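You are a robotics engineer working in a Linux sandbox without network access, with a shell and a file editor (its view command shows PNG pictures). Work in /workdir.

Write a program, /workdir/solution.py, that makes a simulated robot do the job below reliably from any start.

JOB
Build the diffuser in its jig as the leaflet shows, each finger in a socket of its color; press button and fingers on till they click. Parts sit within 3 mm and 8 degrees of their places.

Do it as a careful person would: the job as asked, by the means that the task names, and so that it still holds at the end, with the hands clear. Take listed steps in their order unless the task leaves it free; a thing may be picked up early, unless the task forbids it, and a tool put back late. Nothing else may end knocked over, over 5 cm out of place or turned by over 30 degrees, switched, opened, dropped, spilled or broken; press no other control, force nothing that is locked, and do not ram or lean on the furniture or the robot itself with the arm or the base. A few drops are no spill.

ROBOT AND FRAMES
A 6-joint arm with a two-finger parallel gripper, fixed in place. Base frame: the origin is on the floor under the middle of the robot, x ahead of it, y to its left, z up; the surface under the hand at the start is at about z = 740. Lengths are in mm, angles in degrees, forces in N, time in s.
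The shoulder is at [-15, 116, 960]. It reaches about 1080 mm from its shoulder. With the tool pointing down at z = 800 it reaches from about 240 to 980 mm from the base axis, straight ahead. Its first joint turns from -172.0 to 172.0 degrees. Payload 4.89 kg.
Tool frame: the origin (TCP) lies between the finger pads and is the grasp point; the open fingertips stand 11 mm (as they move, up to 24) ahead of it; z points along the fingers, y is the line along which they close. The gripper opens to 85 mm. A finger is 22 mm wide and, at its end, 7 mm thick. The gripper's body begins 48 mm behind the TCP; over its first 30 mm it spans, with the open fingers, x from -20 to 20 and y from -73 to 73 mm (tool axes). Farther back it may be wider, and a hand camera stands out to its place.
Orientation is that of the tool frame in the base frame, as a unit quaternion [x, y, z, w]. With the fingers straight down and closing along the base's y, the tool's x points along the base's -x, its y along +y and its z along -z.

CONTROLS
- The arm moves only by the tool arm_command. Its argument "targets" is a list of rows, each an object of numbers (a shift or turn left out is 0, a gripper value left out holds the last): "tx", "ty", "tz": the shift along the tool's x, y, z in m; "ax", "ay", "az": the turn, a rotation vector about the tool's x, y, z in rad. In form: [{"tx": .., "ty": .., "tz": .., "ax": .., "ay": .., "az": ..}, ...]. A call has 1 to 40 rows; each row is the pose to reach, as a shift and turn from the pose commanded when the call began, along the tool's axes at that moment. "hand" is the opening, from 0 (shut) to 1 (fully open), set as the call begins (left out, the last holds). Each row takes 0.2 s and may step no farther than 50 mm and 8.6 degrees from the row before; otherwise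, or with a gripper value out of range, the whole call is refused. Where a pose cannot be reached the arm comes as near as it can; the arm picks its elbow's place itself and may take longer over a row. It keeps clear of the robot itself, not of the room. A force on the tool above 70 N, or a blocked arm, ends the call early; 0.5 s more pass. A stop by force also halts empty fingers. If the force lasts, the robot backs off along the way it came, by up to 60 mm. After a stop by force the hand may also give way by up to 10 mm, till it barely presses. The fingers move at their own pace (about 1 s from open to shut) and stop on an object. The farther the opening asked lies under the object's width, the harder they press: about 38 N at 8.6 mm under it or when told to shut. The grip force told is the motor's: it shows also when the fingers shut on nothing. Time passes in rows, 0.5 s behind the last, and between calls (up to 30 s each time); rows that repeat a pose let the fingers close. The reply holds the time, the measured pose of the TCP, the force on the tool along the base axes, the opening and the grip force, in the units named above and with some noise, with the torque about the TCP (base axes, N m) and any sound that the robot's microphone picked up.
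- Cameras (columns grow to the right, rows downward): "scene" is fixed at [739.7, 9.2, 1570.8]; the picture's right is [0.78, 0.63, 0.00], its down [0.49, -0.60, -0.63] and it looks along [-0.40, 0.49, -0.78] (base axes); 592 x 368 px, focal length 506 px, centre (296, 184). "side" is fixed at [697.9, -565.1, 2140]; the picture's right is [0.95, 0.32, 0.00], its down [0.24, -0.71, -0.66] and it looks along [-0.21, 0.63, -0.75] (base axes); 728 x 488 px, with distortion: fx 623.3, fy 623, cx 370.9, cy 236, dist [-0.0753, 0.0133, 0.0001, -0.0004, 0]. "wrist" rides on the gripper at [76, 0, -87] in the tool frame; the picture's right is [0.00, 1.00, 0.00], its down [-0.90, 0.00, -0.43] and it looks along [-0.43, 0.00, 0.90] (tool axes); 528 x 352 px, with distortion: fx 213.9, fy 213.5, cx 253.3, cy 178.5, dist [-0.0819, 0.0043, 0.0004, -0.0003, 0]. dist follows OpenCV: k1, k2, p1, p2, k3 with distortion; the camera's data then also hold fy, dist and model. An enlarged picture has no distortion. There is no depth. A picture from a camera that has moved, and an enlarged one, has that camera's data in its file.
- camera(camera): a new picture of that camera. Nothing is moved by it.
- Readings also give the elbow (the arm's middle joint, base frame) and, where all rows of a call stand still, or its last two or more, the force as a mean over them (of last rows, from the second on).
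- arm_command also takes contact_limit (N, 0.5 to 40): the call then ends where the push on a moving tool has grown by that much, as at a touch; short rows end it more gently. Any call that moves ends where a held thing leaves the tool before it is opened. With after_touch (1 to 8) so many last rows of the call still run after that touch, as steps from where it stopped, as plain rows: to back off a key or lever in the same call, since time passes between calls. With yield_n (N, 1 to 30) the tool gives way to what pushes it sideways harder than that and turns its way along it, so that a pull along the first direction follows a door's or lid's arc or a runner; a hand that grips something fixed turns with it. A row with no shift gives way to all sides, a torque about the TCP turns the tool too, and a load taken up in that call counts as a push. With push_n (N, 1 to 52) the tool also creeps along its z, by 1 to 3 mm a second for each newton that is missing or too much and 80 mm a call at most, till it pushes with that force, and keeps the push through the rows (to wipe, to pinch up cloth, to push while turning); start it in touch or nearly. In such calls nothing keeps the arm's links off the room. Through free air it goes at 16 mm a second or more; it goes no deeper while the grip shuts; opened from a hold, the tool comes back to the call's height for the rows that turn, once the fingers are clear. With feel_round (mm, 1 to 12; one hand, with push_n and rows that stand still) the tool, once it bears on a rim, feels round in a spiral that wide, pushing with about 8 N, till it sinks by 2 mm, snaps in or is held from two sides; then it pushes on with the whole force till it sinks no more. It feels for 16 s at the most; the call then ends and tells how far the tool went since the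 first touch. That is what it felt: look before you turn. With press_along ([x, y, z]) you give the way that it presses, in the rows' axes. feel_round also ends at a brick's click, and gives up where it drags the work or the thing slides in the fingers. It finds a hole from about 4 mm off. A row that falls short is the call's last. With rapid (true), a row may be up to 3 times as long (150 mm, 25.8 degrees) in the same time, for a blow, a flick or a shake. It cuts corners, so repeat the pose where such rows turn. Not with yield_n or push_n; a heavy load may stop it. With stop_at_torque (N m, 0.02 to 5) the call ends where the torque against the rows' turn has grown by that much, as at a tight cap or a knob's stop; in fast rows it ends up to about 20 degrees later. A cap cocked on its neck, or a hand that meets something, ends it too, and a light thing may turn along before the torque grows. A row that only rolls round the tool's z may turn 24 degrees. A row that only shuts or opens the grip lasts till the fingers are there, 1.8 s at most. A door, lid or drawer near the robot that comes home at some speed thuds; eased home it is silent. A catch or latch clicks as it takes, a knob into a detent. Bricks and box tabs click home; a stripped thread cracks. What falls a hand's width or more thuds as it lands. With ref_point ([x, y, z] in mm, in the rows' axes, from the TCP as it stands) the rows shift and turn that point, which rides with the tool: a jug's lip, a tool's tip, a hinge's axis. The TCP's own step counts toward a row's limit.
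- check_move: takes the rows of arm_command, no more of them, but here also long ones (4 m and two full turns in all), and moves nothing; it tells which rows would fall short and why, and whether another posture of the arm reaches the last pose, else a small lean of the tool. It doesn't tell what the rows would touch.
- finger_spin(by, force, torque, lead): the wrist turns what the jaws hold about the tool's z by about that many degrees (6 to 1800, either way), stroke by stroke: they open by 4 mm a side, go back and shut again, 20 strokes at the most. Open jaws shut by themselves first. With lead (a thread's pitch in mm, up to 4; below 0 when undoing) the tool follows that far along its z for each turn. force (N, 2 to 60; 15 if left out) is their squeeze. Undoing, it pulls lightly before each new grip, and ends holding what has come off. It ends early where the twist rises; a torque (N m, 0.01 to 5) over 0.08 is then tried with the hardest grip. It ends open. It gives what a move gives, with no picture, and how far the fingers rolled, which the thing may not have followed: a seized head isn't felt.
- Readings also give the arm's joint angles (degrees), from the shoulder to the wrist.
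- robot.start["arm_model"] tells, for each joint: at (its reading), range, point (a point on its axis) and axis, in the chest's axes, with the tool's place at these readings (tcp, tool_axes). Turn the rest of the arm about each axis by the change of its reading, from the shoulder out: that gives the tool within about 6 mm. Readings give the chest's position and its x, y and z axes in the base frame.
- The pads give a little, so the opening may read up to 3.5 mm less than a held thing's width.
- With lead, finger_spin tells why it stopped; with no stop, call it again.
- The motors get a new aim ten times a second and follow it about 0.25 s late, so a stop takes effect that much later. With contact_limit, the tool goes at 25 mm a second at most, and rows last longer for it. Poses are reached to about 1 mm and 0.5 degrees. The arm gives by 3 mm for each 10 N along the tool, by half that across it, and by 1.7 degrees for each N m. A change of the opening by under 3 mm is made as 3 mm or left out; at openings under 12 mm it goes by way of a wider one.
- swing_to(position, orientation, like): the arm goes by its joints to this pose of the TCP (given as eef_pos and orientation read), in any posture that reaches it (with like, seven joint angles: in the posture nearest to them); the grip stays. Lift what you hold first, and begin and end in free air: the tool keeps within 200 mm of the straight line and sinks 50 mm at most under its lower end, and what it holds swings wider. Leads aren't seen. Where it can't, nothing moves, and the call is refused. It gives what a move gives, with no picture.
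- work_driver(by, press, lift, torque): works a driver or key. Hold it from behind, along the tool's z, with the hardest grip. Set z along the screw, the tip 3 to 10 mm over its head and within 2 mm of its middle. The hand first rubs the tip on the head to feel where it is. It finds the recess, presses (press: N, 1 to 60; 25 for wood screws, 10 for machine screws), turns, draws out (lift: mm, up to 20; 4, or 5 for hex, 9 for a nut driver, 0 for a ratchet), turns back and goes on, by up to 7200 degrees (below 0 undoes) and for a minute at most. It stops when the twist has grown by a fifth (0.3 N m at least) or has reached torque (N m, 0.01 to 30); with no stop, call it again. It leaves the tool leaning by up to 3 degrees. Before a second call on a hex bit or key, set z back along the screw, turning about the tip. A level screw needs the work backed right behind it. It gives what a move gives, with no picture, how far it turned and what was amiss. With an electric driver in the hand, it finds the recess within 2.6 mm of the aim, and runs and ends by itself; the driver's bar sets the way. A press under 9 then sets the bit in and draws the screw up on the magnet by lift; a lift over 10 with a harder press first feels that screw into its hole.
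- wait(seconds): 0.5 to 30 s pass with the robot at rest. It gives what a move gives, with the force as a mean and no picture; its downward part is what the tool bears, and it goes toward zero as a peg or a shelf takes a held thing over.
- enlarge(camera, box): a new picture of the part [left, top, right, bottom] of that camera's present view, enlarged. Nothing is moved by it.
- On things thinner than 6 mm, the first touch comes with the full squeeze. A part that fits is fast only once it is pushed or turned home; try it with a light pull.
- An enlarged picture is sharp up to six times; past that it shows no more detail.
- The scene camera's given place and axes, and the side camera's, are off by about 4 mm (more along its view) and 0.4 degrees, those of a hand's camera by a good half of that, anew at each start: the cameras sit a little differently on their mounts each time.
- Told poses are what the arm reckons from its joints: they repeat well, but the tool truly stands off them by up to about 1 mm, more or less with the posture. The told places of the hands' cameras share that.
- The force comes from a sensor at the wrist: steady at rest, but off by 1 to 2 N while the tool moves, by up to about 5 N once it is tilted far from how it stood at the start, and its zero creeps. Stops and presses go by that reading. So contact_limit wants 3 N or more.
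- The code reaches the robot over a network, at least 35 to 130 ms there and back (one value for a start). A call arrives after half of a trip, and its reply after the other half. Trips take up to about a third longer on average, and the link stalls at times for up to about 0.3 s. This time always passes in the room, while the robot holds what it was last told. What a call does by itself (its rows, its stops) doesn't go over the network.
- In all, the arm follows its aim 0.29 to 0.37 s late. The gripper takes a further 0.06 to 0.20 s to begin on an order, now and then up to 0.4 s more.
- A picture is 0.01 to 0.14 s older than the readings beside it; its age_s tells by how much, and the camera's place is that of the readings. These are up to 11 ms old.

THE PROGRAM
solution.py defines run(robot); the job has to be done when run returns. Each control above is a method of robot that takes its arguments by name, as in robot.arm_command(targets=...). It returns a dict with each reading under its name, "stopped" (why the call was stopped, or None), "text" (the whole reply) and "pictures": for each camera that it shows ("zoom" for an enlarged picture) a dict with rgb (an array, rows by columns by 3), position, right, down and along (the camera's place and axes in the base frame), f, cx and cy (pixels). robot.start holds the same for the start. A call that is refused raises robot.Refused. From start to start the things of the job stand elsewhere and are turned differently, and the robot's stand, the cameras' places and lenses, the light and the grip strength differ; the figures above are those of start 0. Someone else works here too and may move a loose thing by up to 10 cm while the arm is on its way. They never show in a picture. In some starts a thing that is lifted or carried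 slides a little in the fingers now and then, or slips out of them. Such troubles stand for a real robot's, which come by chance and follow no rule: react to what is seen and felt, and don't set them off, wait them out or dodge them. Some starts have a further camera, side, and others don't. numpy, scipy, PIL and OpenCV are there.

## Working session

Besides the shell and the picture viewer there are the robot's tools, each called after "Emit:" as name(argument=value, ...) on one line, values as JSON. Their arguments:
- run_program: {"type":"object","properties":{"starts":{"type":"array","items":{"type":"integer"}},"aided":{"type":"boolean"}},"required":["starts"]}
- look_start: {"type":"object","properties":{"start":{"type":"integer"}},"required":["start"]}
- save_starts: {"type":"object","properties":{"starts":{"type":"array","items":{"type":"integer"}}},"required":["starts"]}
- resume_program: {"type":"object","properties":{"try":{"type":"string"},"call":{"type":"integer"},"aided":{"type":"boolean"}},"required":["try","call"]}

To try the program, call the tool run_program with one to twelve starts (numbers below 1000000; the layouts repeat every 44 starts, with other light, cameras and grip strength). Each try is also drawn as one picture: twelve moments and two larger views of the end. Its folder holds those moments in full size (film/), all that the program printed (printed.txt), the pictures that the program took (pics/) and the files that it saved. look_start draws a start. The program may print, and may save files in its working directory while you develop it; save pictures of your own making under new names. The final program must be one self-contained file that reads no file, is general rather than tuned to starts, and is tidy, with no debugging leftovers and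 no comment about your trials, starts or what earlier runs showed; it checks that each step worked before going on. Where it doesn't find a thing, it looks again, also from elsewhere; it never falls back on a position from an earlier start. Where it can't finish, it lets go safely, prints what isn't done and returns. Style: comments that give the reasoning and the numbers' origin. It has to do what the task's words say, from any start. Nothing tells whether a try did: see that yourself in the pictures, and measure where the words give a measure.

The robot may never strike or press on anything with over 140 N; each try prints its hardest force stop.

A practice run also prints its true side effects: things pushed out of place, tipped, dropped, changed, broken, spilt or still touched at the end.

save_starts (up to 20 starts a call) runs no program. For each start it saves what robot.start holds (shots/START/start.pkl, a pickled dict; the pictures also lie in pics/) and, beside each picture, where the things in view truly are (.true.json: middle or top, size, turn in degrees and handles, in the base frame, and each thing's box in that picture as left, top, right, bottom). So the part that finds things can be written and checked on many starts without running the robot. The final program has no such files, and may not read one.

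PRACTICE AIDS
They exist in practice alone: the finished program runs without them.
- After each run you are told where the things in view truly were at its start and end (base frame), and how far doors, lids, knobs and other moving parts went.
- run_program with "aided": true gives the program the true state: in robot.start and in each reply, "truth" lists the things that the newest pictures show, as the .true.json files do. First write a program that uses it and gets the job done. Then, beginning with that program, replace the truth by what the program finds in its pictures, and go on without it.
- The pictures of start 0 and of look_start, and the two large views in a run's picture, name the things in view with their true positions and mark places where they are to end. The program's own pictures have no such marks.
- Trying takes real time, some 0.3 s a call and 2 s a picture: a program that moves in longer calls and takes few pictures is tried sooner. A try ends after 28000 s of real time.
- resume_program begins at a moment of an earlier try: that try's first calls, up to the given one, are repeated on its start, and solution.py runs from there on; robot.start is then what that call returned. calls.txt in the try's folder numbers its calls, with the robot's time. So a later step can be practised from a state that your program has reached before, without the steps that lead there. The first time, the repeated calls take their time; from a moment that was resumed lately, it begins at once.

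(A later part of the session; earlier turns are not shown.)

Emit:
run_program(starts=[113,500,36,37,38,39,40,41,42,43])

```text
start 113: the program ran to its end; ended at 847 s after 472 calls; force stops 0; side effects: none; picture: runs/036_start113/film.png
truly, at the start (base frame, mm): air baffle middle [324.0, 600.0, 752.0], turned 118.0 degrees; face plate middle [350.0, 744.0, 751.0], turned -56.0 degrees; center button middle [413.0, 540.0, 749.0], turned 56.0 degrees; long finger middle [203.0, 614.0, 747.0], turned -124.0 degrees; long finger middle [320.0, 486.0, 747.0], turned -65.0 degrees; long finger middle [565.0, 439.0, 747.0], turned 77.0 degrees; short finger middle [387.0, 362.0, 747.0], turned 47.0 degrees; short finger middle [259.0, 475.0, 747.0], turned 139.0 degrees; short finger middle [537.0, 418.0, 747.0], turned 26.0 degrees; small roller middle [91.0, 810.0, 771.0], turned -45.0 degrees; heat dial middle [135.0, 766.0, 748.0], turned -5.0 degrees; pin tub middle [24.0, 862.0, 757.0], turned -45.0 degrees; lamp lens middle [179.0, 722.0, 753.0], turned -45.0 degrees; small roller middle [186.0, 817.0, 771.0], turned -45.0 degrees; medium roller middle [142.0, 861.0, 771.0], turned -45.0 degrees; medium roller middle [229.0, 773.0, 771.0], turned -45.0 degrees
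truly, at the end (base frame, mm): air baffle middle [456.0, 626.0, 809.0], turned 109.0 degrees; face plate middle [456.0, 625.0, 830.0], turned -47.0 degrees; center button middle [456.0, 625.0, 850.0], turned 56.0 degrees; long finger middle [426.0, 598.0, 842.0], turned 153.0 degrees; long finger middle [494.0, 614.0, 842.0], turned 164.0 degrees; long finger middle [447.0, 664.0, 842.0], turned -156.0 degrees; short finger middle [485.0, 653.0, 836.0], turned 90.0 degrees; short finger middle [465.0, 586.0, 836.0], turned 24.0 degrees; short finger middle [417.0, 637.0, 836.0], turned 143.0 degrees; diffuser bowl middle [456.0, 625.0, 796.0], turned -46.0 degrees; red gift box lid flap middle [450.0, 293.0, 741.0], turned to -0.0 degrees (shut 90.0, open 0.0); lamp lens middle [179.0, 722.0, 753.0], turned -45.0 degrees; medium roller middle [229.0, 773.0, 771.0], turned -45.0 degrees; red gift box lid middle [510.0, 232.0, 741.0], turned to -0.0 degrees (shut 90.0, open 0.0); red gift box right lid wing middle [584.0, 311.0, 741.0], turned to 0.0 degrees (shut 90.0, open 0.0); heat dial middle [135.0, 766.0, 748.0], turned -5.0 degrees
truly, parts that move: red gift box right lid wing turns from 90 (shut) to 0 (open) degrees: 0 at the start, 0 to 0 on the way, 0 at the end; red gift box lid flap turns from 90 (shut) to 0 (open) degrees: -0 at the start, -0 to -0 on the way, -0 at the end; red gift box right back ear turns from 90 (shut) to 0 (open) degrees: 0 at the start, 0 to 0 on the way, 0 at the end; red gift box lid turns from 90 (shut) to 0 (open) degrees: -0 at the start, -0 to -0 on the way, -0 at the end; red gift box back wall turns from 90 (shut) to 0 (open) degrees: -0 at the start, -0 to -0 on the way, -0 at the end; red gift box left lid wing turns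 from 90 (shut) to 0 (open) degrees: 0 at the start, 0 to 0 on the way, 0 at the end
air baffle fitted
face plate fitted
centre button fitted
long finger fitted
trying again: the long finger slipped out of the hand
long finger fitted
long finger fitted
short finger fitted
short finger fitted
short finger fitted

start 500: the program ran to its end; ended at 868 s after 513 calls; force stops 0; side effects: none; picture: runs/036_start500/film.png
truly, at the start (base frame, mm): air baffle middle [312.0, 535.0, 752.0], turned -144.0 degrees; face plate middle [425.0, 727.0, 751.0], turned -43.0 degrees; center button middle [303.0, 609.0, 749.0], turned -155.0 degrees; long finger middle [257.0, 582.0, 747.0], turned 111.0 degrees; long finger middle [484.0, 351.0, 747.0], turned 176.0 degrees; long finger middle [599.0, 639.0, 747.0], turned -152.0 degrees; short finger middle [548.0, 696.0, 747.0], turned -29.0 degrees; short finger middle [412.0, 540.0, 747.0], turned 45.0 degrees; short finger middle [624.0, 605.0, 747.0], turned -143.0 degrees; diffuser bowl middle [491.0, 590.0, 796.0], turned -45.0 degrees; red gift box lid flap middle [485.0, 257.0, 741.0], turned to -0.0 degrees (shut 90.0, open 0.0); lamp lens middle [214.0, 687.0, 753.0], turned -45.0 degrees; medium roller middle [265.0, 738.0, 771.0], turned -45.0 degrees
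truly, at the end (base frame, mm): air baffle middle [491.0, 591.0, 809.0], turned -155.0 degrees; face plate middle [491.0, 590.0, 830.0], turned -45.0 degrees; center button middle [491.0, 590.0, 850.0], turned -168.0 degrees; long finger middle [480.0, 629.0, 842.0], turned 133.0 degrees; long finger middle [463.0, 562.0, 842.0], turned 0.0 degrees; long finger middle [530.0, 580.0, 842.0], turned -9.0 degrees; short finger middle [452.0, 600.0, 836.0], turned -161.0 degrees; short finger middle [519.0, 619.0, 836.0], turned 95.0 degrees; short finger middle [501.0, 552.0, 836.0], turned 121.0 degrees; diffuser bowl middle [491.0, 590.0, 796.0], turned -44.0 degrees; red gift box lid flap middle [485.0, 257.0, 741.0], turned to -0.0 degrees (shut 90.0, open 0.0); lamp lens middle [214.0, 687.0, 753.0], turned -45.0 degrees; medium roller middle [265.0, 738.0, 771.0], turned -45.0 degrees; red gift box lid middle [545.0, 197.0, 741.0], turned to -0.0 degrees (shut 90.0, open 0.0); red gift box right lid wing middle [620.0, 276.0, 741.0], turned to 0.0 degrees (shut 90.0, open 0.0); red gift box left lid wing middle [467.0, 123.0, 741.0], turned to 0.0 degrees (shut 90.0, open 0.0)
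truly, parts that move: red gift box lid flap turns from 90 (shut) to 0 (open) degrees: -0 at the start, -0 to -0 on the way, -0 at the end; red gift box right lid wing turns from 90 (shut) to 0 (open) degrees: 0 at the start, 0 to 0 on the way, 0 at the end; red gift box lid turns from 90 (shut) to 0 (open) degrees: -0 at the start, -0 to -0 on the way, -0 at the end; red gift box right back ear turns from 90 (shut) to 0 (open) degrees: 0 at the start, 0 to 0 on the way, 0 at the end; red gift box back wall turns from 90 (shut) to 0 (open) degrees: -0 at the start, -0 to -0 on the way, -0 at the end; red gift box left lid wing turns from 90 (shut) to 0 (open) degrees: 0 at the start, 0 to 0 on the way, 0 at the end; red gift box right side turns from 90 (shut) to 0 (open) degrees: -0 at the start, -0 to -0 on the way, -0 at the end; red gift box left back ear turns from 90 (shut) to 0 (open) degrees: 0 at the start, 0 to 0 on the way, 0 at the end
trying again: no air baffle was found
air baffle fitted
face plate fitted
centre button fitted
long finger fitted
long finger fitted
long finger fitted
short finger fitted
trying again: the short finger is no longer where it was
short finger fitted
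short finger fitted

start 36: the program ran to its end; ended at 700 s after 415 calls; force stops 0; side effects: none; picture: runs/036_start36/film.png
truly, at the start (base frame, mm): air baffle middle [338.0, 496.0, 752.0], turned -177.0 degrees; face plate middle [324.0, 646.0, 751.0], turned 136.0 degrees; center button middle [267.0, 478.0, 749.0], turned -35.0 degrees; long finger middle [499.0, 479.0, 747.0], turned 110.0 degrees; long finger middle [346.0, 375.0, 747.0], turned 29.0 degrees; long finger middle [260.0, 384.0, 747.0], turned 21.0 degrees; short finger middle [576.0, 568.0, 747.0], turned -24.0 degrees; short finger middle [618.0, 591.0, 747.0], turned -79.0 degrees; short finger middle [495.0, 324.0, 747.0], turned -23.0 degrees; red gift box lid flap middle [450.0, 222.0, 741.0], turned to -0.0 degrees (shut 90.0, open 0.0); red gift box lid middle [510.0, 162.0, 741.0], turned to -0.0 degrees (shut 90.0, open 0.0); red gift box left lid wing middle [432.0, 87.0, 741.0], turned to 0.0 degrees (shut 90.0, open 0.0); red gift box back wall middle [574.0, 98.0, 741.0], turned to -0.0 degrees (shut 90.0, open 0.0); red gift box right lid wing middle [584.0, 240.0, 741.0], turned to 0.0 degrees (shut 90.0, open 0.0); red gift box left back ear middle [491.0, 11.0, 741.0], turned to 0.0 degrees (shut 90.0, open 0.0); red gift box right back ear middle [661.0, 181.0, 741.0], turned to 0.0 degrees (shut 90.0, open 0.0)
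truly, at the end (base frame, mm): air baffle middle [456.0, 555.0, 809.0], turned 176.0 degrees; face plate middle [457.0, 555.0, 830.0], turned 75.0 degrees; center button middle [457.0, 555.0, 850.0], turned -46.0 degrees; long finger middle [446.0, 593.0, 842.0], turned 70.0 degrees; long finger middle [428.0, 526.0, 842.0], turned -59.0 degrees; long finger middle [495.0, 544.0, 842.0], turned 150.0 degrees; short finger middle [467.0, 516.0, 836.0], turned 44.0 degrees; short finger middle [485.0, 583.0, 836.0], turned 83.0 degrees; short finger middle [418.0, 565.0, 836.0], turned 34.0 degrees; diffuser bowl middle [457.0, 555.0, 796.0], turned -44.0 degrees; red gift box lid flap middle [450.0, 222.0, 741.0], turned to -0.0 degrees (shut 90.0, open 0.0); lamp lens middle [179.0, 652.0, 753.0], turned -45.0 degrees; medium roller middle [229.0, 703.0, 771.0], turned -45.0 degrees; red gift box lid middle [510.0, 162.0, 741.0], turned to -0.0 degrees (shut 90.0, open 0.0); red gift box right lid wing middle [584.0, 240.0, 741.0], turned to 0.0 degrees (shut 90.0, open 0.0); red gift box left lid wing middle [432.0, 87.0, 741.0], turned to 0.0 degrees (shut 90.0, open 0.0)
truly, parts that move: red gift box lid flap turns from 90 (shut) to 0 (open) degrees: -0 at the start, -0 to -0 on the way, -0 at the end; red gift box lid turns from 90 (shut) to 0 (open) degrees: -0 at the start, -0 to -0 on the way, -0 at the end; red gift box left lid wing turns from 90 (shut) to 0 (open) degrees: 0 at the start, 0 to 0 on the way, 0 at the end; red gift box back wall turns from 90 (shut) to 0 (open) degrees: -0 at the start, -0 to -0 on the way, -0 at the end; red gift box right lid wing turns from 90 (shut) to 0 (open) degrees: 0 at the start, 0 to 0 on the way, 0 at the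 end; red gift box left back ear turns from 90 (shut) to 0 (open) degrees: 0 at the start, 0 to 0 on the way, 0 at the end; red gift box right back ear turns from 90 (shut) to 0 (open) degrees: 0 at the start, 0 to 0 on the way, 0 at the end
air baffle fitted
face plate fitted
trying again: the centre button slipped out of the hand
centre button fitted
long finger fitted
long finger fitted
trying again: the long finger is no longer where it was
long finger fitted
short finger fitted
short finger fitted
short finger fitted

start 37: the program ran to its end; ended at 582 s after 362 calls; force stops 0; side effects: none; picture: runs/036_start37/film.png
truly, at the start (base frame, mm): air baffle middle [267.0, 590.0, 752.0], turned 81.0 degrees; face plate middle [336.0, 784.0, 751.0], turned -57.0 degrees; center button middle [333.0, 528.0, 749.0], turned -34.0 degrees; long finger middle [178.0, 618.0, 747.0], turned -148.0 degrees; long finger middle [377.0, 478.0, 747.0], turned -110.0 degrees; long finger middle [299.0, 646.0, 747.0], turned 146.0 degrees; short finger middle [375.0, 555.0, 747.0], turned 50.0 degrees; short finger middle [177.0, 690.0, 747.0], turned 22.0 degrees; short finger middle [609.0, 474.0, 747.0], turned -153.0 degrees; red gift box lid flap middle [414.0, 328.0, 741.0], turned to -0.0 degrees (shut 90.0, open 0.0); red gift box lid middle [475.0, 268.0, 741.0], turned to -0.0 degrees (shut 90.0, open 0.0); red gift box left lid wing middle [396.0, 193.0, 741.0], turned to 0.0 degrees (shut 90.0, open 0.0); red gift box back wall middle [538.0, 204.0, 741.0], turned to -0.0 degrees (shut 90.0, open 0.0); red gift box left back ear middle [455.0, 117.0, 741.0], turned to 0.0 degrees (shut 90.0, open 0.0); red gift box right lid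 wing middle [549.0, 346.0, 741.0], turned to 0.0 degrees (shut 90.0, open 0.0); red gift box right back ear middle [625.0, 287.0, 741.0], turned to 0.0 degrees (shut 90.0, open 0.0)
truly, at the end (base frame, mm): air baffle middle [421.0, 661.0, 809.0], turned 76.0 degrees; face plate middle [421.0, 661.0, 830.0], turned -46.0 degrees; center button middle [421.0, 661.0, 850.0], turned -34.0 degrees; long finger middle [459.0, 649.0, 842.0], turned 20.0 degrees; long finger middle [411.0, 700.0, 842.0], turned 54.0 degrees; long finger middle [392.0, 633.0, 842.0], turned -42.0 degrees; short finger middle [382.0, 672.0, 836.0], turned -173.0 degrees; short finger middle [430.0, 622.0, 836.0], turned -106.0 degrees; short finger middle [450.0, 688.0, 836.0], turned 32.0 degrees; diffuser bowl middle [421.0, 661.0, 796.0], turned -44.0 degrees; red gift box lid flap middle [414.0, 328.0, 741.0], turned to -0.0 degrees (shut 90.0, open 0.0); lamp lens middle [143.0, 758.0, 753.0], turned -45.0 degrees; medium roller middle [194.0, 809.0, 771.0], turned -45.0 degrees; red gift box lid middle [475.0, 268.0, 741.0], turned to -0.0 degrees (shut 90.0, open 0.0); red gift box right lid wing middle [549.0, 346.0, 741.0], turned to 0.0 degrees (shut 90.0, open 0.0); heat dial middle [99.0, 802.0, 748.0], turned -5.0 degrees
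truly, parts that move: red gift box lid flap turns from 90 (shut) to 0 (open) degrees: -0 at the start, -0 to -0 on the way, -0 at the end; red gift box lid turns from 90 (shut) to 0 (open) degrees: -0 at the start, -0 to -0 on the way, -0 at the end; red gift box left lid wing turns from 90 (shut) to 0 (open) degrees: 0 at the start, 0 to 0 on the way, 0 at the end; red gift box back wall turns from 90 (shut) to 0 (open) degrees: -0 at the start, -0 to -0 on the way, -0 at the end; red gift box left back ear turns from 90 (shut) to 0 (open) degrees: 0 at the start, 0 to 0 on the way, 0 at the end; red gift box right lid wing turns from 90 (shut) to 0 (open) degrees: 0 at the start, 0 to 0 on the way, 0 at the end; red gift box right back ear turns from 90 (shut) to 0 (open) degrees: 0 at the start, 0 to 0 on the way, 0 at the end; red gift box right side turns from 90 (shut) to 0 (open) degrees: -0 at the start, -0 to -0 on the way, -0 at the end
air baffle fitted
face plate fitted
centre button fitted
long finger fitted
long finger fitted
long finger fitted
short finger fitted
short finger fitted
short finger fitted

start 38: the program ran to its end; ended at 663 s after 404 calls; force stops 0; side effects: none; picture: runs/036_start38/film.png
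truly, at the start (base frame, mm): air baffle middle [559.0, -230.0, 752.0], turned -31.0 degrees; face plate middle [824.0, -32.0, 751.0], turned -93.0 degrees; center button middle [606.0, -151.0, 749.0], turned -167.0 degrees; long finger middle [671.0, -414.0, 747.0], turned 25.0 degrees; long finger middle [726.0, -415.0, 747.0], turned 4.0 degrees; long finger middle [661.0, -113.0, 747.0], turned 115.0 degrees; short finger middle [859.0, -160.0, 747.0], turned 103.0 degrees; short finger middle [635.0, -361.0, 747.0], turned -107.0 degrees; short finger middle [819.0, -372.0, 747.0], turned 170.0 degrees; red gift box left lid wing middle [417.0, -493.0, 741.0], turned to 0.0 degrees (shut 90.0, open 0.0); red gift box left back ear middle [405.0, -589.0, 741.0], turned to 0.0 degrees (shut 90.0, open 0.0); red gift box lid flap middle [525.0, -411.0, 741.0], turned to -0.0 degrees (shut 90.0, open 0.0); red gift box lid middle [525.0, -496.0, 741.0], turned to -0.0 degrees (shut 90.0, open 0.0)
truly, at the end (base frame, mm): air baffle middle [764.0, -179.0, 809.0], turned -21.0 degrees; face plate middle [765.0, -179.0, 830.0], turned -90.0 degrees; center button middle [765.0, -179.0, 850.0], turned -167.0 degrees; long finger middle [785.0, -144.0, 842.0], turned 109.0 degrees; long finger middle [725.0, -179.0, 842.0], turned -57.0 degrees; long finger middle [785.0, -213.0, 842.0], turned -79.0 degrees; short finger middle [745.0, -144.0, 836.0], turned 101.0 degrees; short finger middle [805.0, -179.0, 836.0], turned -111.0 degrees; short finger middle [745.0, -214.0, 836.0], turned 119.0 degrees; diffuser bowl middle [765.0, -179.0, 796.0], turned -91.0 degrees; red gift box lid flap middle [525.0, -411.0, 741.0], turned to -0.0 degrees (shut 90.0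, open 0.0); lamp lens middle [637.0, 85.0, 753.0], turned -90.0 degrees; medium roller middle [709.0, 84.0, 771.0], turned -90.0 degrees; red gift box lid middle [525.0, -496.0, 741.0], turned to -0.0 degrees (shut 90.0, open 0.0); red gift box right lid wing middle [633.0, -493.0, 741.0], turned to 0.0 degrees (shut 90.0, open 0.0); red gift box left lid wing middle [417.0, -493.0, 741.0], turned to 0.0 degrees (shut 90.0, open 0.0)
truly, parts that move: red gift box left lid wing turns from 90 (shut) to 0 (open) degrees: 0 at the start, 0 to 0 on the way, 0 at the end; red gift box left back ear turns from 90 (shut) to 0 (open) degrees: 0 at the start, 0 to 0 on the way, 0 at the end; red gift box lid flap turns from 90 (shut) to 0 (open) degrees: -0 at the start, -0 to -0 on the way, -0 at the end; red gift box lid turns from 90 (shut) to 0 (open) degrees: -0 at the start, -0 to -0 on the way, -0 at the end; red gift box right lid wing turns from 90 (shut) to 0 (open) degrees: 0 at the start, 0 to 0 on the way, 0 at the end; red gift box right back ear turns from 90 (shut) to 0 (open) degrees: 0 at the start, 0 to 0 on the way, 0 at the end; red gift box back wall turns from 90 (shut) to 0 (open) degrees: -0 at the start, -0 to -0 on the way, -0 at the end; red gift box right side turns from 90 (shut) to 0 (open) degrees: -0 at the start, -0 to -0 on the way, -0 at the end
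air baffle fitted
face plate fitted
centre button fitted
long finger fitted
long finger fitted
long finger fitted
short finger fitted
trying again: the short finger is no longer where it was
short finger fitted
short finger fitted

start 39: the program ran to its end; ended at 641 s after 374 calls; force stops 0; side effects: none; picture: runs/036_start39/film.png
truly, at the start (base frame, mm): air baffle middle [202.0, 525.0, 752.0], turned 70.0 degrees; face plate middle [318.0, 644.0, 751.0], turned -44.0 degrees; center button middle [337.0, 417.0, 749.0], turned -133.0 degrees; long finger middle [573.0, 302.0, 747.0], turned -68.0 degrees; long finger middle [309.0, 295.0, 747.0], turned -80.0 degrees; long finger middle [564.0, 496.0, 747.0], turned -31.0 degrees; short finger middle [652.0, 444.0, 747.0], turned 92.0 degrees; short finger middle [472.0, 432.0, 747.0], turned -144.0 degrees; short finger middle [374.0, 310.0, 747.0], turned -79.0 degrees; diffuser bowl middle [421.0, 520.0, 796.0], turned -45.0 degrees; red gift box lid flap middle [414.0, 187.0, 741.0], turned to -0.0 degrees (shut 90.0, open 0.0); red gift box right lid wing middle [549.0, 205.0, 741.0], turned to 0.0 degrees (shut 90.0, open 0.0); red gift box lid middle [475.0, 126.0, 741.0], turned to -0.0 degrees (shut 90.0, open 0.0)
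truly, at the end (base frame, mm): air baffle middle [421.0, 519.0, 809.0], turned 51.0 degrees; face plate middle [421.0, 519.0, 830.0], turned -45.0 degrees; center button middle [421.0, 519.0, 850.0], turned -134.0 degrees; long finger middle [392.0, 491.0, 842.0], turned 162.0 degrees; long finger middle [459.0, 508.0, 842.0], turned 131.0 degrees; long finger middle [411.0, 557.0, 842.0], turned 71.0 degrees; short finger middle [449.0, 547.0, 836.0], turned 14.0 degrees; short finger middle [382.0, 529.0, 836.0], turned -17.0 degrees; short finger middle [431.0, 480.0, 836.0], turned 146.0 degrees; diffuser bowl middle [421.0, 519.0, 796.0], turned -45.0 degrees; red gift box lid flap middle [414.0, 187.0, 741.0], turned to -0.0 degrees (shut 90.0, open 0.0); lamp lens middle [143.0, 616.0, 753.0], turned -45.0 degrees; medium roller middle [194.0, 667.0, 771.0], turned -45.0 degrees; red gift box lid middle [475.0, 126.0, 741.0], turned to -0.0 degrees (shut 90.0, open 0.0); red gift box right lid wing middle [549.0, 205.0, 741.0], turned to 0.0 degrees (shut 90.0, open 0.0); heat dial middle [99.0, 660.0, 748.0], turned -5.0 degrees
truly, parts that move: red gift box lid flap turns from 90 (shut) to 0 (open) degrees: -0 at the start, -0 to -0 on the way, -0 at the end; red gift box right lid wing turns from 90 (shut) to 0 (open) degrees: 0 at the start, 0 to 0 on the way, 0 at the end; red gift box lid turns from 90 (shut) to 0 (open) degrees: -0 at the start, -0 to -0 on the way, -0 at the end; red gift box right back ear turns from 90 (shut) to 0 (open) degrees: 0 at the start, 0 to 0 on the way, 0 at the end; red gift box back wall turns from 90 (shut) to 0 (open) degrees: -0 at the start, -0 to -0 on the way, -0 at the end; red gift box left lid wing turns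 from 90 (shut) to 0 (open) degrees: 0 at the start, 0 to 0 on the way, 0 at the end; red gift box right side turns from 90 (shut) to 0 (open) degrees: -0 at the start, -0 to -0 on the way, -0 at the end
air baffle fitted
face plate fitted
centre button fitted
long finger fitted
long finger fitted
long finger fitted
short finger fitted
short finger fitted
short finger fitted

start 40: the program ran to its end; ended at 838 s after 484 calls; force stops 0; side effects: none; picture: runs/036_start40/film.png
truly, at the start (base frame, mm): air baffle middle [397.0, 486.0, 752.0], turned -53.0 degrees; face plate middle [475.0, 743.0, 751.0], turned -48.0 degrees; center button middle [468.0, 408.0, 749.0], turned 32.0 degrees; long finger middle [358.0, 570.0, 747.0], turned -106.0 degrees; long finger middle [775.0, 443.0, 747.0], turned -1.0 degrees; long finger middle [760.0, 588.0, 747.0], turned 151.0 degrees; short finger middle [468.0, 482.0, 747.0], turned 54.0 degrees; short finger middle [655.0, 688.0, 747.0], turned 136.0 degrees; short finger middle [348.0, 649.0, 747.0], turned -28.0 degrees; diffuser bowl middle [562.0, 590.0, 796.0], turned -45.0 degrees; red gift box lid flap middle [556.0, 257.0, 741.0], turned to -0.0 degrees (shut 90.0, open 0.0); lamp lens middle [285.0, 687.0, 753.0], turned -45.0 degrees
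truly, at the end (base frame, mm): air baffle middle [563.0, 591.0, 809.0], turned -72.0 degrees; face plate middle [562.0, 590.0, 830.0], turned -46.0 degrees; center button middle [563.0, 590.0, 850.0], turned 36.0 degrees; long finger middle [534.0, 562.0, 842.0], turned 10.0 degrees; long finger middle [601.0, 579.0, 842.0], turned 111.0 degrees; long finger middle [553.0, 629.0, 842.0], turned 34.0 degrees; short finger middle [524.0, 601.0, 836.0], turned -51.0 degrees; short finger middle [591.0, 618.0, 836.0], turned 2.0 degrees; short finger middle [572.0, 551.0, 836.0], turned -133.0 degrees; diffuser bowl middle [563.0, 590.0, 796.0], turned -45.0 degrees; red gift box lid flap middle [556.0, 257.0, 741.0], turned to -0.0 degrees (shut 90.0, open 0.0); lamp lens middle [285.0, 687.0, 753.0], turned -45.0 degrees; medium roller middle [336.0, 738.0, 771.0], turned -45.0 degrees; red gift box lid middle [616.0, 197.0, 741.0], turned to -0.0 degrees (shut 90.0, open 0.0); red gift box right lid wing middle [690.0, 276.0, 741.0], turned to 0.0 degrees (shut 90.0, open 0.0); red gift box left lid wing middle [538.0, 123.0, 741.0], turned to 0.0 degrees (shut 90.0, open 0.0)
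truly, parts that move: red gift box lid flap turns from 90 (shut) to 0 (open) degrees: -0 at the start, -0 to -0 on the way, -0 at the end; red gift box right lid wing turns from 90 (shut) to 0 (open) degrees: 0 at the start, 0 to 0 on the way, 0 at the end; red gift box lid turns from 90 (shut) to 0 (open) degrees: -0 at the start, -0 to -0 on the way, -0 at the end; red gift box right back ear turns from 90 (shut) to 0 (open) degrees: 0 at the start, 0 to 0 on the way, 0 at the end; red gift box back wall turns from 90 (shut) to 0 (open) degrees: -0 at the start, -0 to -0 on the way, -0 at the end; red gift box left lid wing turns from 90 (shut) to 0 (open) degrees: 0 at the start, 0 to 0 on the way, 0 at the end; red gift box right side turns from 90 (shut) to 0 (open) degrees: -0 at the start, -0 to -0 on the way, -0 at the end
trying again: the air baffle slipped out of the hand
air baffle fitted
face plate fitted
centre button fitted
long finger fitted
trying again: the long finger slipped out of the hand
long finger fitted
trying again: the long finger is no longer where it was
long finger fitted
short finger fitted
short finger fitted
short finger fitted

start 41: the program ran to its end; ended at 628 s after 379 calls; force stops 0; side effects: none; picture: runs/036_start41/film.png
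truly, at the start (base frame, mm): air baffle middle [223.0, 572.0, 752.0], turned -93.0 degrees; face plate middle [310.0, 704.0, 751.0], turned -44.0 degrees; center button middle [547.0, 623.0, 749.0], turned -164.0 degrees; long finger middle [583.0, 581.0, 747.0], turned 12.0 degrees; long finger middle [437.0, 727.0, 747.0], turned 1.0 degrees; long finger middle [483.0, 669.0, 747.0], turned -92.0 degrees; short finger middle [353.0, 493.0, 747.0], turned 99.0 degrees; short finger middle [311.0, 315.0, 747.0], turned 12.0 degrees; short finger middle [527.0, 562.0, 747.0], turned -90.0 degrees; red gift box lid flap middle [414.0, 257.0, 741.0], turned to -0.0 degrees (shut 90.0, open 0.0); red gift box right lid wing middle [549.0, 276.0, 741.0], turned to 0.0 degrees (shut 90.0, open 0.0); red gift box lid middle [475.0, 197.0, 741.0], turned to -0.0 degrees (shut 90.0, open 0.0); folding brush middle [660.0, 306.0, 750.0], turned -42.0 degrees; diffuser bowl middle [421.0, 590.0, 796.0], turned -45.0 degrees; red gift box right back ear middle [625.0, 216.0, 741.0], turned to 0.0 degrees (shut 90.0, open 0.0); red gift box back wall middle [538.0, 133.0, 741.0], turned to -0.0 degrees (shut 90.0, open 0.0)
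truly, at the end (base frame, mm): air baffle middle [421.0, 590.0, 809.0], turned -107.0 degrees; face plate middle [421.0, 590.0, 830.0], turned -44.0 degrees; center button middle [421.0, 590.0, 850.0], turned -112.0 degrees; long finger middle [393.0, 561.0, 842.0], turned 140.0 degrees; long finger middle [460.0, 580.0, 842.0], turned -32.0 degrees; long finger middle [410.0, 628.0, 842.0], turned -177.0 degrees; short finger middle [382.0, 600.0, 836.0], turned -40.0 degrees; short finger middle [449.0, 618.0, 836.0], turned 76.0 degrees; short finger middle [432.0, 551.0, 836.0], turned 144.0 degrees; diffuser bowl middle [421.0, 590.0, 796.0], turned -44.0 degrees; red gift box lid flap middle [414.0, 257.0, 741.0], turned to -0.0 degrees (shut 90.0, open 0.0); lamp lens middle [143.0, 687.0, 753.0], turned -45.0 degrees; medium roller middle [194.0, 738.0, 771.0], turned -45.0 degrees; red gift box lid middle [475.0, 197.0, 741.0], turned to -0.0 degrees (shut 90.0, open 0.0); red gift box right lid wing middle [549.0, 276.0, 741.0], turned to 0.0 degrees (shut 90.0, open 0.0); red gift box left lid wing middle [396.0, 123.0, 741.0], turned to 0.0 degrees (shut 90.0, open 0.0)
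truly, parts that move: red gift box lid flap turns from 90 (shut) to 0 (open) degrees: -0 at the start, -0 to -0 on the way, -0 at the end; red gift box right lid wing turns from 90 (shut) to 0 (open) degrees: 0 at the start, 0 to 0 on the way, 0 at the end; red gift box lid turns from 90 (shut) to 0 (open) degrees: -0 at the start, -0 to -0 on the way, -0 at the end; red gift box right back ear turns from 90 (shut) to 0 (open) degrees: 0 at the start, 0 to 0 on the way, 0 at the end; red gift box back wall turns from 90 (shut) to 0 (open) degrees: -0 at the start, -0 to -0 on the way, -0 at the end; red gift box left lid wing turns from 90 (shut) to 0 (open) degrees: 0 at the start, 0 to 0 on the way, 0 at the end; red gift box left back ear turns from 90 (shut) to 0 (open) degrees: 0 at the start, 0 to 0 on the way, 0 at the end
air baffle fitted
face plate fitted
centre button fitted
long finger fitted
long finger fitted
long finger fitted
short finger fitted
short finger fitted
short finger fitted

start 42: the program ran to its end; ended at 817 s after 498 calls; force stops 0; side effects: none; picture: runs/036_start42/film.png
truly, at the start (base frame, mm): air baffle middle [311.0, 620.0, 752.0], turned 146.0 degrees; face plate middle [370.0, 766.0, 751.0], turned -41.0 degrees; center button middle [305.0, 449.0, 749.0], turned 180.0 degrees; long finger middle [347.0, 381.0, 747.0], turned -144.0 degrees; long finger middle [405.0, 488.0, 747.0], turned -85.0 degrees; long finger middle [309.0, 528.0, 747.0], turned -121.0 degrees; short finger middle [623.0, 488.0, 747.0], turned -173.0 degrees; short finger middle [463.0, 370.0, 747.0], turned 134.0 degrees; short finger middle [615.0, 552.0, 747.0], turned -103.0 degrees; diffuser bowl middle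 [456.0, 626.0, 796.0], turned -45.0 degrees; red gift box lid flap middle [450.0, 293.0, 741.0], turned to -0.0 degrees (shut 90.0, open 0.0); red gift box right lid wing middle [584.0, 311.0, 741.0], turned to 0.0 degrees (shut 90.0, open 0.0); red gift box lid middle [510.0, 232.0, 741.0], turned to -0.0 degrees (shut 90.0, open 0.0); folding brush middle [695.0, 342.0, 750.0], turned -42.0 degrees; red gift box left lid wing middle [432.0, 158.0, 741.0], turned to 0.0 degrees (shut 90.0, open 0.0); red gift box right back ear middle [661.0, 252.0, 741.0], turned to 0.0 degrees (shut 90.0, open 0.0)
truly, at the end (base frame, mm): air baffle middle [457.0, 626.0, 809.0], turned 136.0 degrees; face plate middle [457.0, 626.0, 830.0], turned -45.0 degrees; center button middle [550.0, 742.0, 751.0], turned 56.0 degrees; long finger middle [347.0, 381.0, 747.0], turned -144.0 degrees; long finger middle [405.0, 488.0, 747.0], turned -85.0 degrees; long finger middle [309.0, 528.0, 747.0], turned -121.0 degrees; short finger middle [623.0, 488.0, 747.0], turned -173.0 degrees; short finger middle [463.0, 370.0, 747.0], turned 134.0 degrees; short finger middle [615.0, 552.0, 747.0], turned -103.0 degrees; diffuser bowl middle [457.0, 626.0, 796.0], turned -45.0 degrees; red gift box lid flap middle [450.0, 293.0, 741.0], turned to -0.0 degrees (shut 90.0, open 0.0); lamp lens middle [179.0, 722.0, 753.0], turned -45.0 degrees; medium roller middle [229.0, 773.0, 771.0], turned -45.0 degrees; red gift box lid middle [510.0, 232.0, 741.0], turned to -0.0 degrees (shut 90.0, open 0.0); red gift box right lid wing middle [584.0, 311.0, 741.0], turned to 0.0 degrees (shut 90.0, open 0.0); red gift box left lid wing middle [432.0, 158.0, 741.0], turned to 0.0 degrees (shut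 90.0, open 0.0)
truly, parts that move: red gift box lid flap turns from 90 (shut) to 0 (open) degrees: -0 at the start, -0 to -0 on the way, -0 at the end; red gift box right lid wing turns from 90 (shut) to 0 (open) degrees: 0 at the start, 0 to 0 on the way, 0 at the end; red gift box lid turns from 90 (shut) to 0 (open) degrees: -0 at the start, -0 to -0 on the way, -0 at the end; red gift box left lid wing turns from 90 (shut) to 0 (open) degrees: 0 at the start, 0 to 0 on the way, 0 at the end; red gift box right back ear turns from 90 (shut) to 0 (open) degrees: 0 at the start, 0 to 0 on the way, 0 at the end; red gift box back wall turns from 90 (shut) to 0 (open) degrees: -0 at the start, -0 to -0 on the way, -0 at the end; red gift box right side turns from 90 (shut) to 0 (open) degrees: -0 at the start, -0 to -0 on the way, -0 at the end; red gift box left back ear turns from 90 (shut) to 0 (open) degrees: 0 at the start, 0 to 0 on the way, 0 at the end
trying again: the air baffle is no longer where it was
air baffle fitted
face plate fitted
trying again: the centre button does not click home
trying again: no centre button was found
trying again: no centre button was found
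trying again: no centre button was found
trying again: no centre button was found
trying again: no centre button was found
trying again: no centre button was found
trying again: no centre button was found
trying again: no centre button was found
trying again: no centre button was found
Stopped: a step failed ten times. Not fitted: centre button, long finger, long finger, long finger, short finger, short finger, short finger.

start 43: the program ran to its end; ended at 609 s after 370 calls; force stops 0; side effects: none; picture: runs/036_start43/film.png
truly, at the start (base frame, mm): air baffle middle [381.0, 574.0, 752.0], turned 123.0 degrees; face plate middle [447.0, 785.0, 751.0], turned -48.0 degrees; center button middle [679.0, 616.0, 749.0], turned 76.0 degrees; long finger middle [781.0, 611.0, 747.0], turned -115.0 degrees; long finger middle [518.0, 537.0, 747.0], turned -123.0 degrees; long finger middle [703.0, 663.0, 747.0], turned -89.0 degrees; short finger middle [562.0, 423.0, 747.0], turned -120.0 degrees; short finger middle [441.0, 533.0, 747.0], turned 40.0 degrees; short finger middle [722.0, 422.0, 747.0], turned -4.0 degrees; red gift box lid flap middle [556.0, 328.0, 741.0], turned to -0.0 degrees (shut 90.0, open 0.0); diffuser bowl middle [562.0, 661.0, 796.0], turned -45.0 degrees; red gift box lid middle [616.0, 268.0, 741.0], turned to -0.0 degrees (shut 90.0, open 0.0); red gift box left lid wing middle [538.0, 193.0, 741.0], turned to 0.0 degrees (shut 90.0, open 0.0); red gift box right lid wing middle [690.0, 346.0, 741.0], turned to 0.0 degrees (shut 90.0, open 0.0); lamp lens middle [285.0, 758.0, 753.0], turned -45.0 degrees
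truly, at the end (base frame, mm): air baffle middle [562.0, 662.0, 809.0], turned 116.0 degrees; face plate middle [562.0, 661.0, 830.0], turned -45.0 degrees; center button middle [563.0, 661.0, 850.0], turned 100.0 degrees; long finger middle [552.0, 700.0, 842.0], turned -138.0 degrees; long finger middle [601.0, 651.0, 842.0], turned 101.0 degrees; long finger middle [534.0, 633.0, 842.0], turned 155.0 degrees; short finger middle [572.0, 623.0, 836.0], turned 69.0 degrees; short finger middle [591.0, 689.0, 836.0], turned 84.0 degrees; short finger middle [524.0, 672.0, 836.0], turned 24.0 degrees; diffuser bowl middle [563.0, 661.0, 796.0], turned -44.0 degrees; red gift box lid flap middle [556.0, 328.0, 741.0], turned to -0.0 degrees (shut 90.0, open 0.0); lamp lens middle [285.0, 758.0, 753.0], turned -45.0 degrees; medium roller middle [336.0, 809.0, 771.0], turned -45.0 degrees; red gift box lid middle [616.0, 268.0, 741.0], turned to -0.0 degrees (shut 90.0, open 0.0); red gift box right lid wing middle [690.0, 346.0, 741.0], turned to 0.0 degrees (shut 90.0, open 0.0); red gift box left lid wing middle [538.0, 193.0, 741.0], turned to 0.0 degrees (shut 90.0, open 0.0)
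truly, parts that move: red gift box lid flap turns from 90 (shut) to 0 (open) degrees: -0 at the start, -0 to -0 on the way, -0 at the end; red gift box lid turns from 90 (shut) to 0 (open) degrees: -0 at the start, -0 to -0 on the way, -0 at the end; red gift box left lid wing turns from 90 (shut) to 0 (open) degrees: 0 at the start, 0 to 0 on the way, 0 at the end; red gift box right lid wing turns from 90 (shut) to 0 (open) degrees: 0 at the start, 0 to 0 on the way, 0 at the end; red gift box right back ear turns from 90 (shut) to 0 (open) degrees: 0 at the start, 0 to 0 on the way, 0 at the end; red gift box back wall turns from 90 (shut) to 0 (open) degrees: -0 at the start, -0 to -0 on the way, -0 at the end; red gift box right side turns from 90 (shut) to 0 (open) degrees: -0 at the start, -0 to -0 on the way, -0 at the end
air baffle fitted
face plate fitted
centre button fitted
long finger fitted
long finger fitted
long finger fitted
short finger fitted
short finger fitted
short finger fitted
```

```bash
cd /workdir; md5sum solution.py dev/final_b.py; ls runs | tail -15; ls runs/036_start42; cat runs/036_start42/printed.txt; ls runs/036_start42/pics | wc -l; wc -l runs/036_start42/calls.txt
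```

```text
feb55f69bcbe316695f748902a0a69b6  solution.py
feb55f69bcbe316695f748902a0a69b6  dev/final_b.py
031_start35
032_start35
033_start35
034_start29
035_start29
036_start113
036_start36
036_start37
036_start38
036_start39
036_start40
036_start41
036_start42
036_start43
036_start500
calls.txt
film
film.png
pics
printed.txt
solution.py
trying again: the air baffle is no longer where it was
air baffle fitted
face plate fitted
trying again: the centre button does not click home
trying again: no centre button was found
trying again: no centre button was found
trying again: no centre button was found
trying again: no centre button was found
trying again: no centre button was found
trying again: no centre button was found
trying again: no centre button was found
trying again: no centre button was found
trying again: no centre button was found
Stopped: a step failed ten times. Not fitted: centre button, long finger, long finger, long finger, short finger, short finger, short finger.
480
498 runs/036_start42/calls.txt
```

```bash
cd /workdir; cat dev/src/80_job*.py
```

```text
# ------------------------------------------------------------------ the job

PRESS = 26.0        # N; button and fingers click home at under 20
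# Where to try next if a part meets the rim of its hole, in the hand's axes: along the pads
# first, since they fix the other direction. The chamfers take in 1.5 mm to each side.
NUDGES = [(0, 0), (2, 0), (-2, 0), (0, 2), (0, -2), (4, 0), (-4, 0)]
# A peg that stops this far under the rim is in its hole; the chamfer alone gives 1.5 mm.
PEG_IN = 2.8


class Job(Worker):
    """The leaflet's steps."""

    def build(self):
        self.persist(self.find_station)
        self.persist(self.find_leaflet)
        for place in self.bench.station.place(np.array(SURVEY)):
            self.survey(place)
        self.persist(self.look_into_bowl)
        while kind := self.bench.next_kind():
            self.persist(self.fit_finger if kind in FINGERS else self.fit_on_post, kind)
            print(f"{NAMES[kind]} fitted")
        self.persist(self.inspect)

    def persist(self, step, *arguments):
        for _ in range(10):
            try:
                self.put_back()
                return step(*arguments)
            except Setback as setback:
                print(f"trying again: {setback}")
                if self.bench:
                    self.bench.mirages.clear()      # what was passed over gets a second look
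        raise GiveUp("a step failed ten times")

    def put_back(self):
        """Frees the hand: a finger that was taken upright goes into the rack, all else on the bench."""
        if self.held and self.held.kind in FINGERS and not self.grip.shifting and abs(upright_tilt(self.held)) < 20:
            with contextlib.suppress(Setback):
                self.stand_in_rack()
        if self.held:
            self.set_aside()

    def withdraw(self):
        self.put_back()
        front = self.bench.station.place(np.array([0.0, -230.0, 280.0]))
        self.travel(self.planner.pose(front, self.arm.pose.yaw))

    def undone(self):
        """The names of the parts that are not fitted."""
        return [NAMES[kind] for kind in ORDER for _ in range(self.bench.missing(kind) if self.bench else 1)]

    # -- mating

    def mate(self, point, yaws, entry, depth, aside=None):
        """Lowers the held part, upright, toward point till it is so deep in its mate.

        yaws gives the hand's possible headings. The rim is met entry mm over point. A part
        may have slid in the pads unseen, so after a miss the height of the rim is felt on
        the bare top, aside from the hole.
        """
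        def plan():
            poses = (self.planner.holding(self.held, point, yaw, upright_tilt(self.held)) for yaw in yaws())
            pose = self.planner.choose(poses, lambda pose, needed: self.planner.working_margin(
                pose.shifted(PEG * UP), self.arm.opening + RELEASE, needed, self.bench.bowl if entry > 30 else None))
            if pose is None:
                raise Setback(f"there is no room to fit the {NAMES[self.held.kind]}")
            return pose

        # From 30 mm up the camera sees a finger clear of its socket's ring, which has the same colour.
        self.travel(plan().shifted((entry + 30) * UP))
        self.see_in_hand()
        pose = plan()
        if angle_between(self.held.carried_by(pose).axis, UP) > 5:
            raise Setback(f"the {NAMES[self.held.kind]} has turned in the fingers")
        shifts = [along * heading(pose.yaw) + across * heading(pose.yaw + 90) for along, across in NUDGES]
        if aside is not None:
            shifts[1:1] = [aside, shifts[0]]
        rim = pose.p[2] + entry
        clear = rim + PEG
        for shift in shifts:
            stop = self.touch_down(pose.shifted(shift), clear)
            if shift is aside:
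                rim = stop
            elif stop < rim - depth:
                return
            clear = max(rim, stop) + PEG + 3        # the peg may have been all the way in
            self.arm.slide(level(self.arm.pose.p, clear))
        self.arm.slide(self.arm.pose.p + HOVER * UP)
        raise Setback(f"the {NAMES[self.held.kind]} did not go in")

    def touch_down(self, aim, height):
        """From a height over aim down to a light touch. Gives the height of the stop."""
        arm, ready = self.arm, aim.at(level(aim.p, height))
        arm.send(arm.pose.line_to(ready, 8) + [ready] * 2)
        arm.centre_on(aim.p)
        self.check_grip()
        arm.feel(level(arm.pose.p, aim.p[2] - 10), TOUCH, 2)
        self.check_grip()
        return arm.p[2]

    def press(self):
        """Presses on in steps of about 5 N till it clicks, and takes the load off again."""
        arm, start = self.arm, self.arm.pose.p
        for depth in np.arange(2.5, 23, 2.5):
            if arm.clicked or arm.force[2] > PRESS:
                break
            arm.slide(start - depth * UP, 1.3)
            self.check_grip()
        arm.slide(level(start, arm.p[2]), 3)

    def press_home(self, home):
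        """Presses on a part's top with the shut fingertips, where the pads' friction was not enough."""
        arm, top = self.arm, home.place((SOLIDS[home.kind][-1][1] + tip_lead(0)) * UP)
        arm.set_hand(0)
        yaws = self.yaws_near_home(bearing(home.p - self.bench.bowl.p) + np.arange(0, 360, 90))
        self.bench.loose = [part for part in self.bench.loose if norm(part.p - home.p) > 10]
        pose = self.planner.choose((self.planner.pose(top, yaw) for yaw in yaws),
                                   lambda pose, needed: self.planner.working_margin(pose, 0, needed))
        self.travel(pose and pose.shifted(30 * UP))
        arm.clicked = False
        if abs(self.touch_down(pose, top[2] + HOVER) - top[2]) < 5:
            self.press()
        is_down = abs(arm.p[2] - top[2]) < 3.5
        arm.slide(arm.pose.p + 30 * UP)
        if not (arm.clicked or is_down):
            raise Setback(f"the {NAMES[home.kind]} does not click home")

    def true_up(self):
        """Turns the plate back to its heading by the finger that has just clicked in.

        The bowl turns easily in the jig, so every finger can leave it a degree or two off.
        """
        arm, centre = self.arm, self.bench.fitted("plate")[0].p
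        spoke = self.held.carried_by(arm.tool).p - centre
        error = np.clip(wrap(bearing(spoke) - bearing(self.bench.home("plate").R[:, 0]), 60), -12, 12)
        if abs(error) > 1.5:
            goal = Pose(centre + turn(-error * UP) @ (arm.pose.p - centre), arm.pose.yaw - error, arm.pose.tilt)
            arm.send(arm.pose.line_to(goal, 1) + [goal] * 2)

    def yaws_near_home(self, angles):
        home = self.arm.linkage.homeward(self.bench.bowl.p)
        return sorted(angles, key=lambda angle: abs(wrap(angle - home)))

    # -- checking

    def confirm(self, home):
        """Counts a part as fitted only once it is seen at its place."""
        self.bench.built.append(home)       # the hand has to keep off it already
        try:
            view = self.look_into_bowl()
            if home.kind in FINGERS:
                there = socket_filled(view, self.bench.built[-1])
            else:
                seen = track([view], home, ON_POST[home.kind])
                there = seen.match > 0.4 and sits_at(seen, home)
            if not there:
                raise Setback(f"the {NAMES[home.kind]} is not at its place")
        except Setback:
            self.lost_at = self.bench.built.pop().p
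            raise

    def inspect(self):
        view, bench = self.look_into_bowl(), self.bench
        whole = all(socket_filled(view, bench.socket(index)) for index in range(6))
        if not (whole and sits_at(bench.fitted("plate")[0], bench.home("plate"))):
            raise GiveUp("the finished diffuser does not look like the leaflet's")

    # -- the steps

    def fit_on_post(self, kind):
        """Baffle, plate and button are all taken by the hub and lowered over the post."""
        part, arm = self.locate(kind), self.arm
        home, entry = self.bench.home(kind), POST_TOP - SEAT[kind]

        def yaws():
            if kind != "plate":
                return self.yaws_near_home(arm.linkage.homeward(home.p) + np.arange(0, 360, 30))
            first = arm.pose.yaw + bearing(home.R[:, 0]) - bearing(self.held.carried_by(arm.pose).R[:, 0])
            return self.yaws_near_home(first + np.arange(0, 360, 120))

        arm.clicked = False
        if sits_at(part, home):
            self.bench.loose.remove(part)
        else:
            if not self.take(part):
                raise Setback(f"the {NAMES[kind]} was hemmed in")
            self.mate(home.p, yaws, entry, max(entry - 10, 4))
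            if kind == "button":
                self.press()
            self.let_go(entry + 20)
        self.lost_at = home.p
        if kind == "button" and not arm.clicked:
            self.press_home(home)
        self.lost_at = None
        self.confirm(home)

    def fit_finger(self, colour):
        """Takes a finger through as many stages as it needs: into the open, the rack, a socket."""
        def effort(finger):
            """One that is on the plate or the rack is in the others' way."""
            grip = self.planner.choose_grip(finger)
            return grip is None, -self.bench.floor_at(finger.middle), bool(grip and grip.shifting)

        for _ in range(8):
            finger = self.locate(colour, effort)
            if socket := self.bench.socket_under(finger):
                self.press_home(socket)
                return self.confirm(socket)
            if self.take(finger):
                if abs(upright_tilt(self.held)) <= 3:
                    return self.plug_in()
                self.stand_in_rack()
        raise Setback("the finger would not stand in the rack")

    def stand_in_rack(self):
        """A leaning pad's corner meets the rack first; the finger drops the last 3 mm by itself."""
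        bench, planner, colour, tilt = self.bench, self.planner, self.held.kind, upright_tilt(self.held)
        holes = [hole for hole in bench.holes
                 if all(distance_to(part, hole) > 30 for part in bench.loose if part.middle[2] > hole[2])]
        options = ((hole, self.arm.pose.yaw + turned)
                   for turned in sorted(range(-180, 180, 15), key=abs) for hole in holes)
        best = planner.choose(options, lambda option, needed: planner.working_margin(
            planner.holding(self.held, option[0] + 14 * UP, option[1], tilt), self.arm.opening + RELEASE, needed),
            SCANT + 6, AMPLE + 6)
        if best is None:
            raise Setback("there is no room at the rack")
        hole, yaw = best
        inward = level(bench.rack.p - hole, 0)
        self.mate(hole, lambda: [yaw], PEG, PEG_IN, 14 * inward / norm(inward))
        bench.loose.append(Thing(colour, hole, np.eye(3)))
        self.let_go(45)

    def plug_in(self):
        """The pads close along the circle of sockets, where they pass between the neighbours."""
        bench, arm, colour = self.bench, self.arm, self.held.kind

        def next_socket():
            """Where something lies on the plate, the socket farthest from it."""
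            socket = max(bench.open_sockets(colour),
                         key=lambda socket: min([50] + [distance_to(part, socket.p) for part in bench.loose]))
            outward = bearing(socket.p - bench.bowl.p)
            return socket, outward, self.yaws_near_home([outward, outward + 180])

        self.look_into_bowl(self.planner.pose(bench.bowl.p, next_socket()[2][0]).yaw)
        socket, outward, yaws = next_socket()
        arm.clicked = False
        self.mate(socket.p, lambda: yaws, PEG, PEG_IN, 10 * heading(outward))
        self.press()
        if arm.clicked:
            self.true_up()
        self.let_go(45)
        self.lost_at = socket.p
        if not arm.clicked:
            self.press_home(socket)
        self.lost_at = None
        self.confirm(socket)


def run(robot):
    job = Job(robot)
    try:
        job.build()
    except (Setback, GiveUp, robot.Refused) as reason:
        print(f"Stopped: {reason}. Not fitted: {', '.join(job.undone()) or 'nothing'}.")
    try:
        if job.bench:
            job.withdraw()
    except (Setback, GiveUp, robot.Refused) as reason:
        print(f"Could not withdraw: {reason}.")
```

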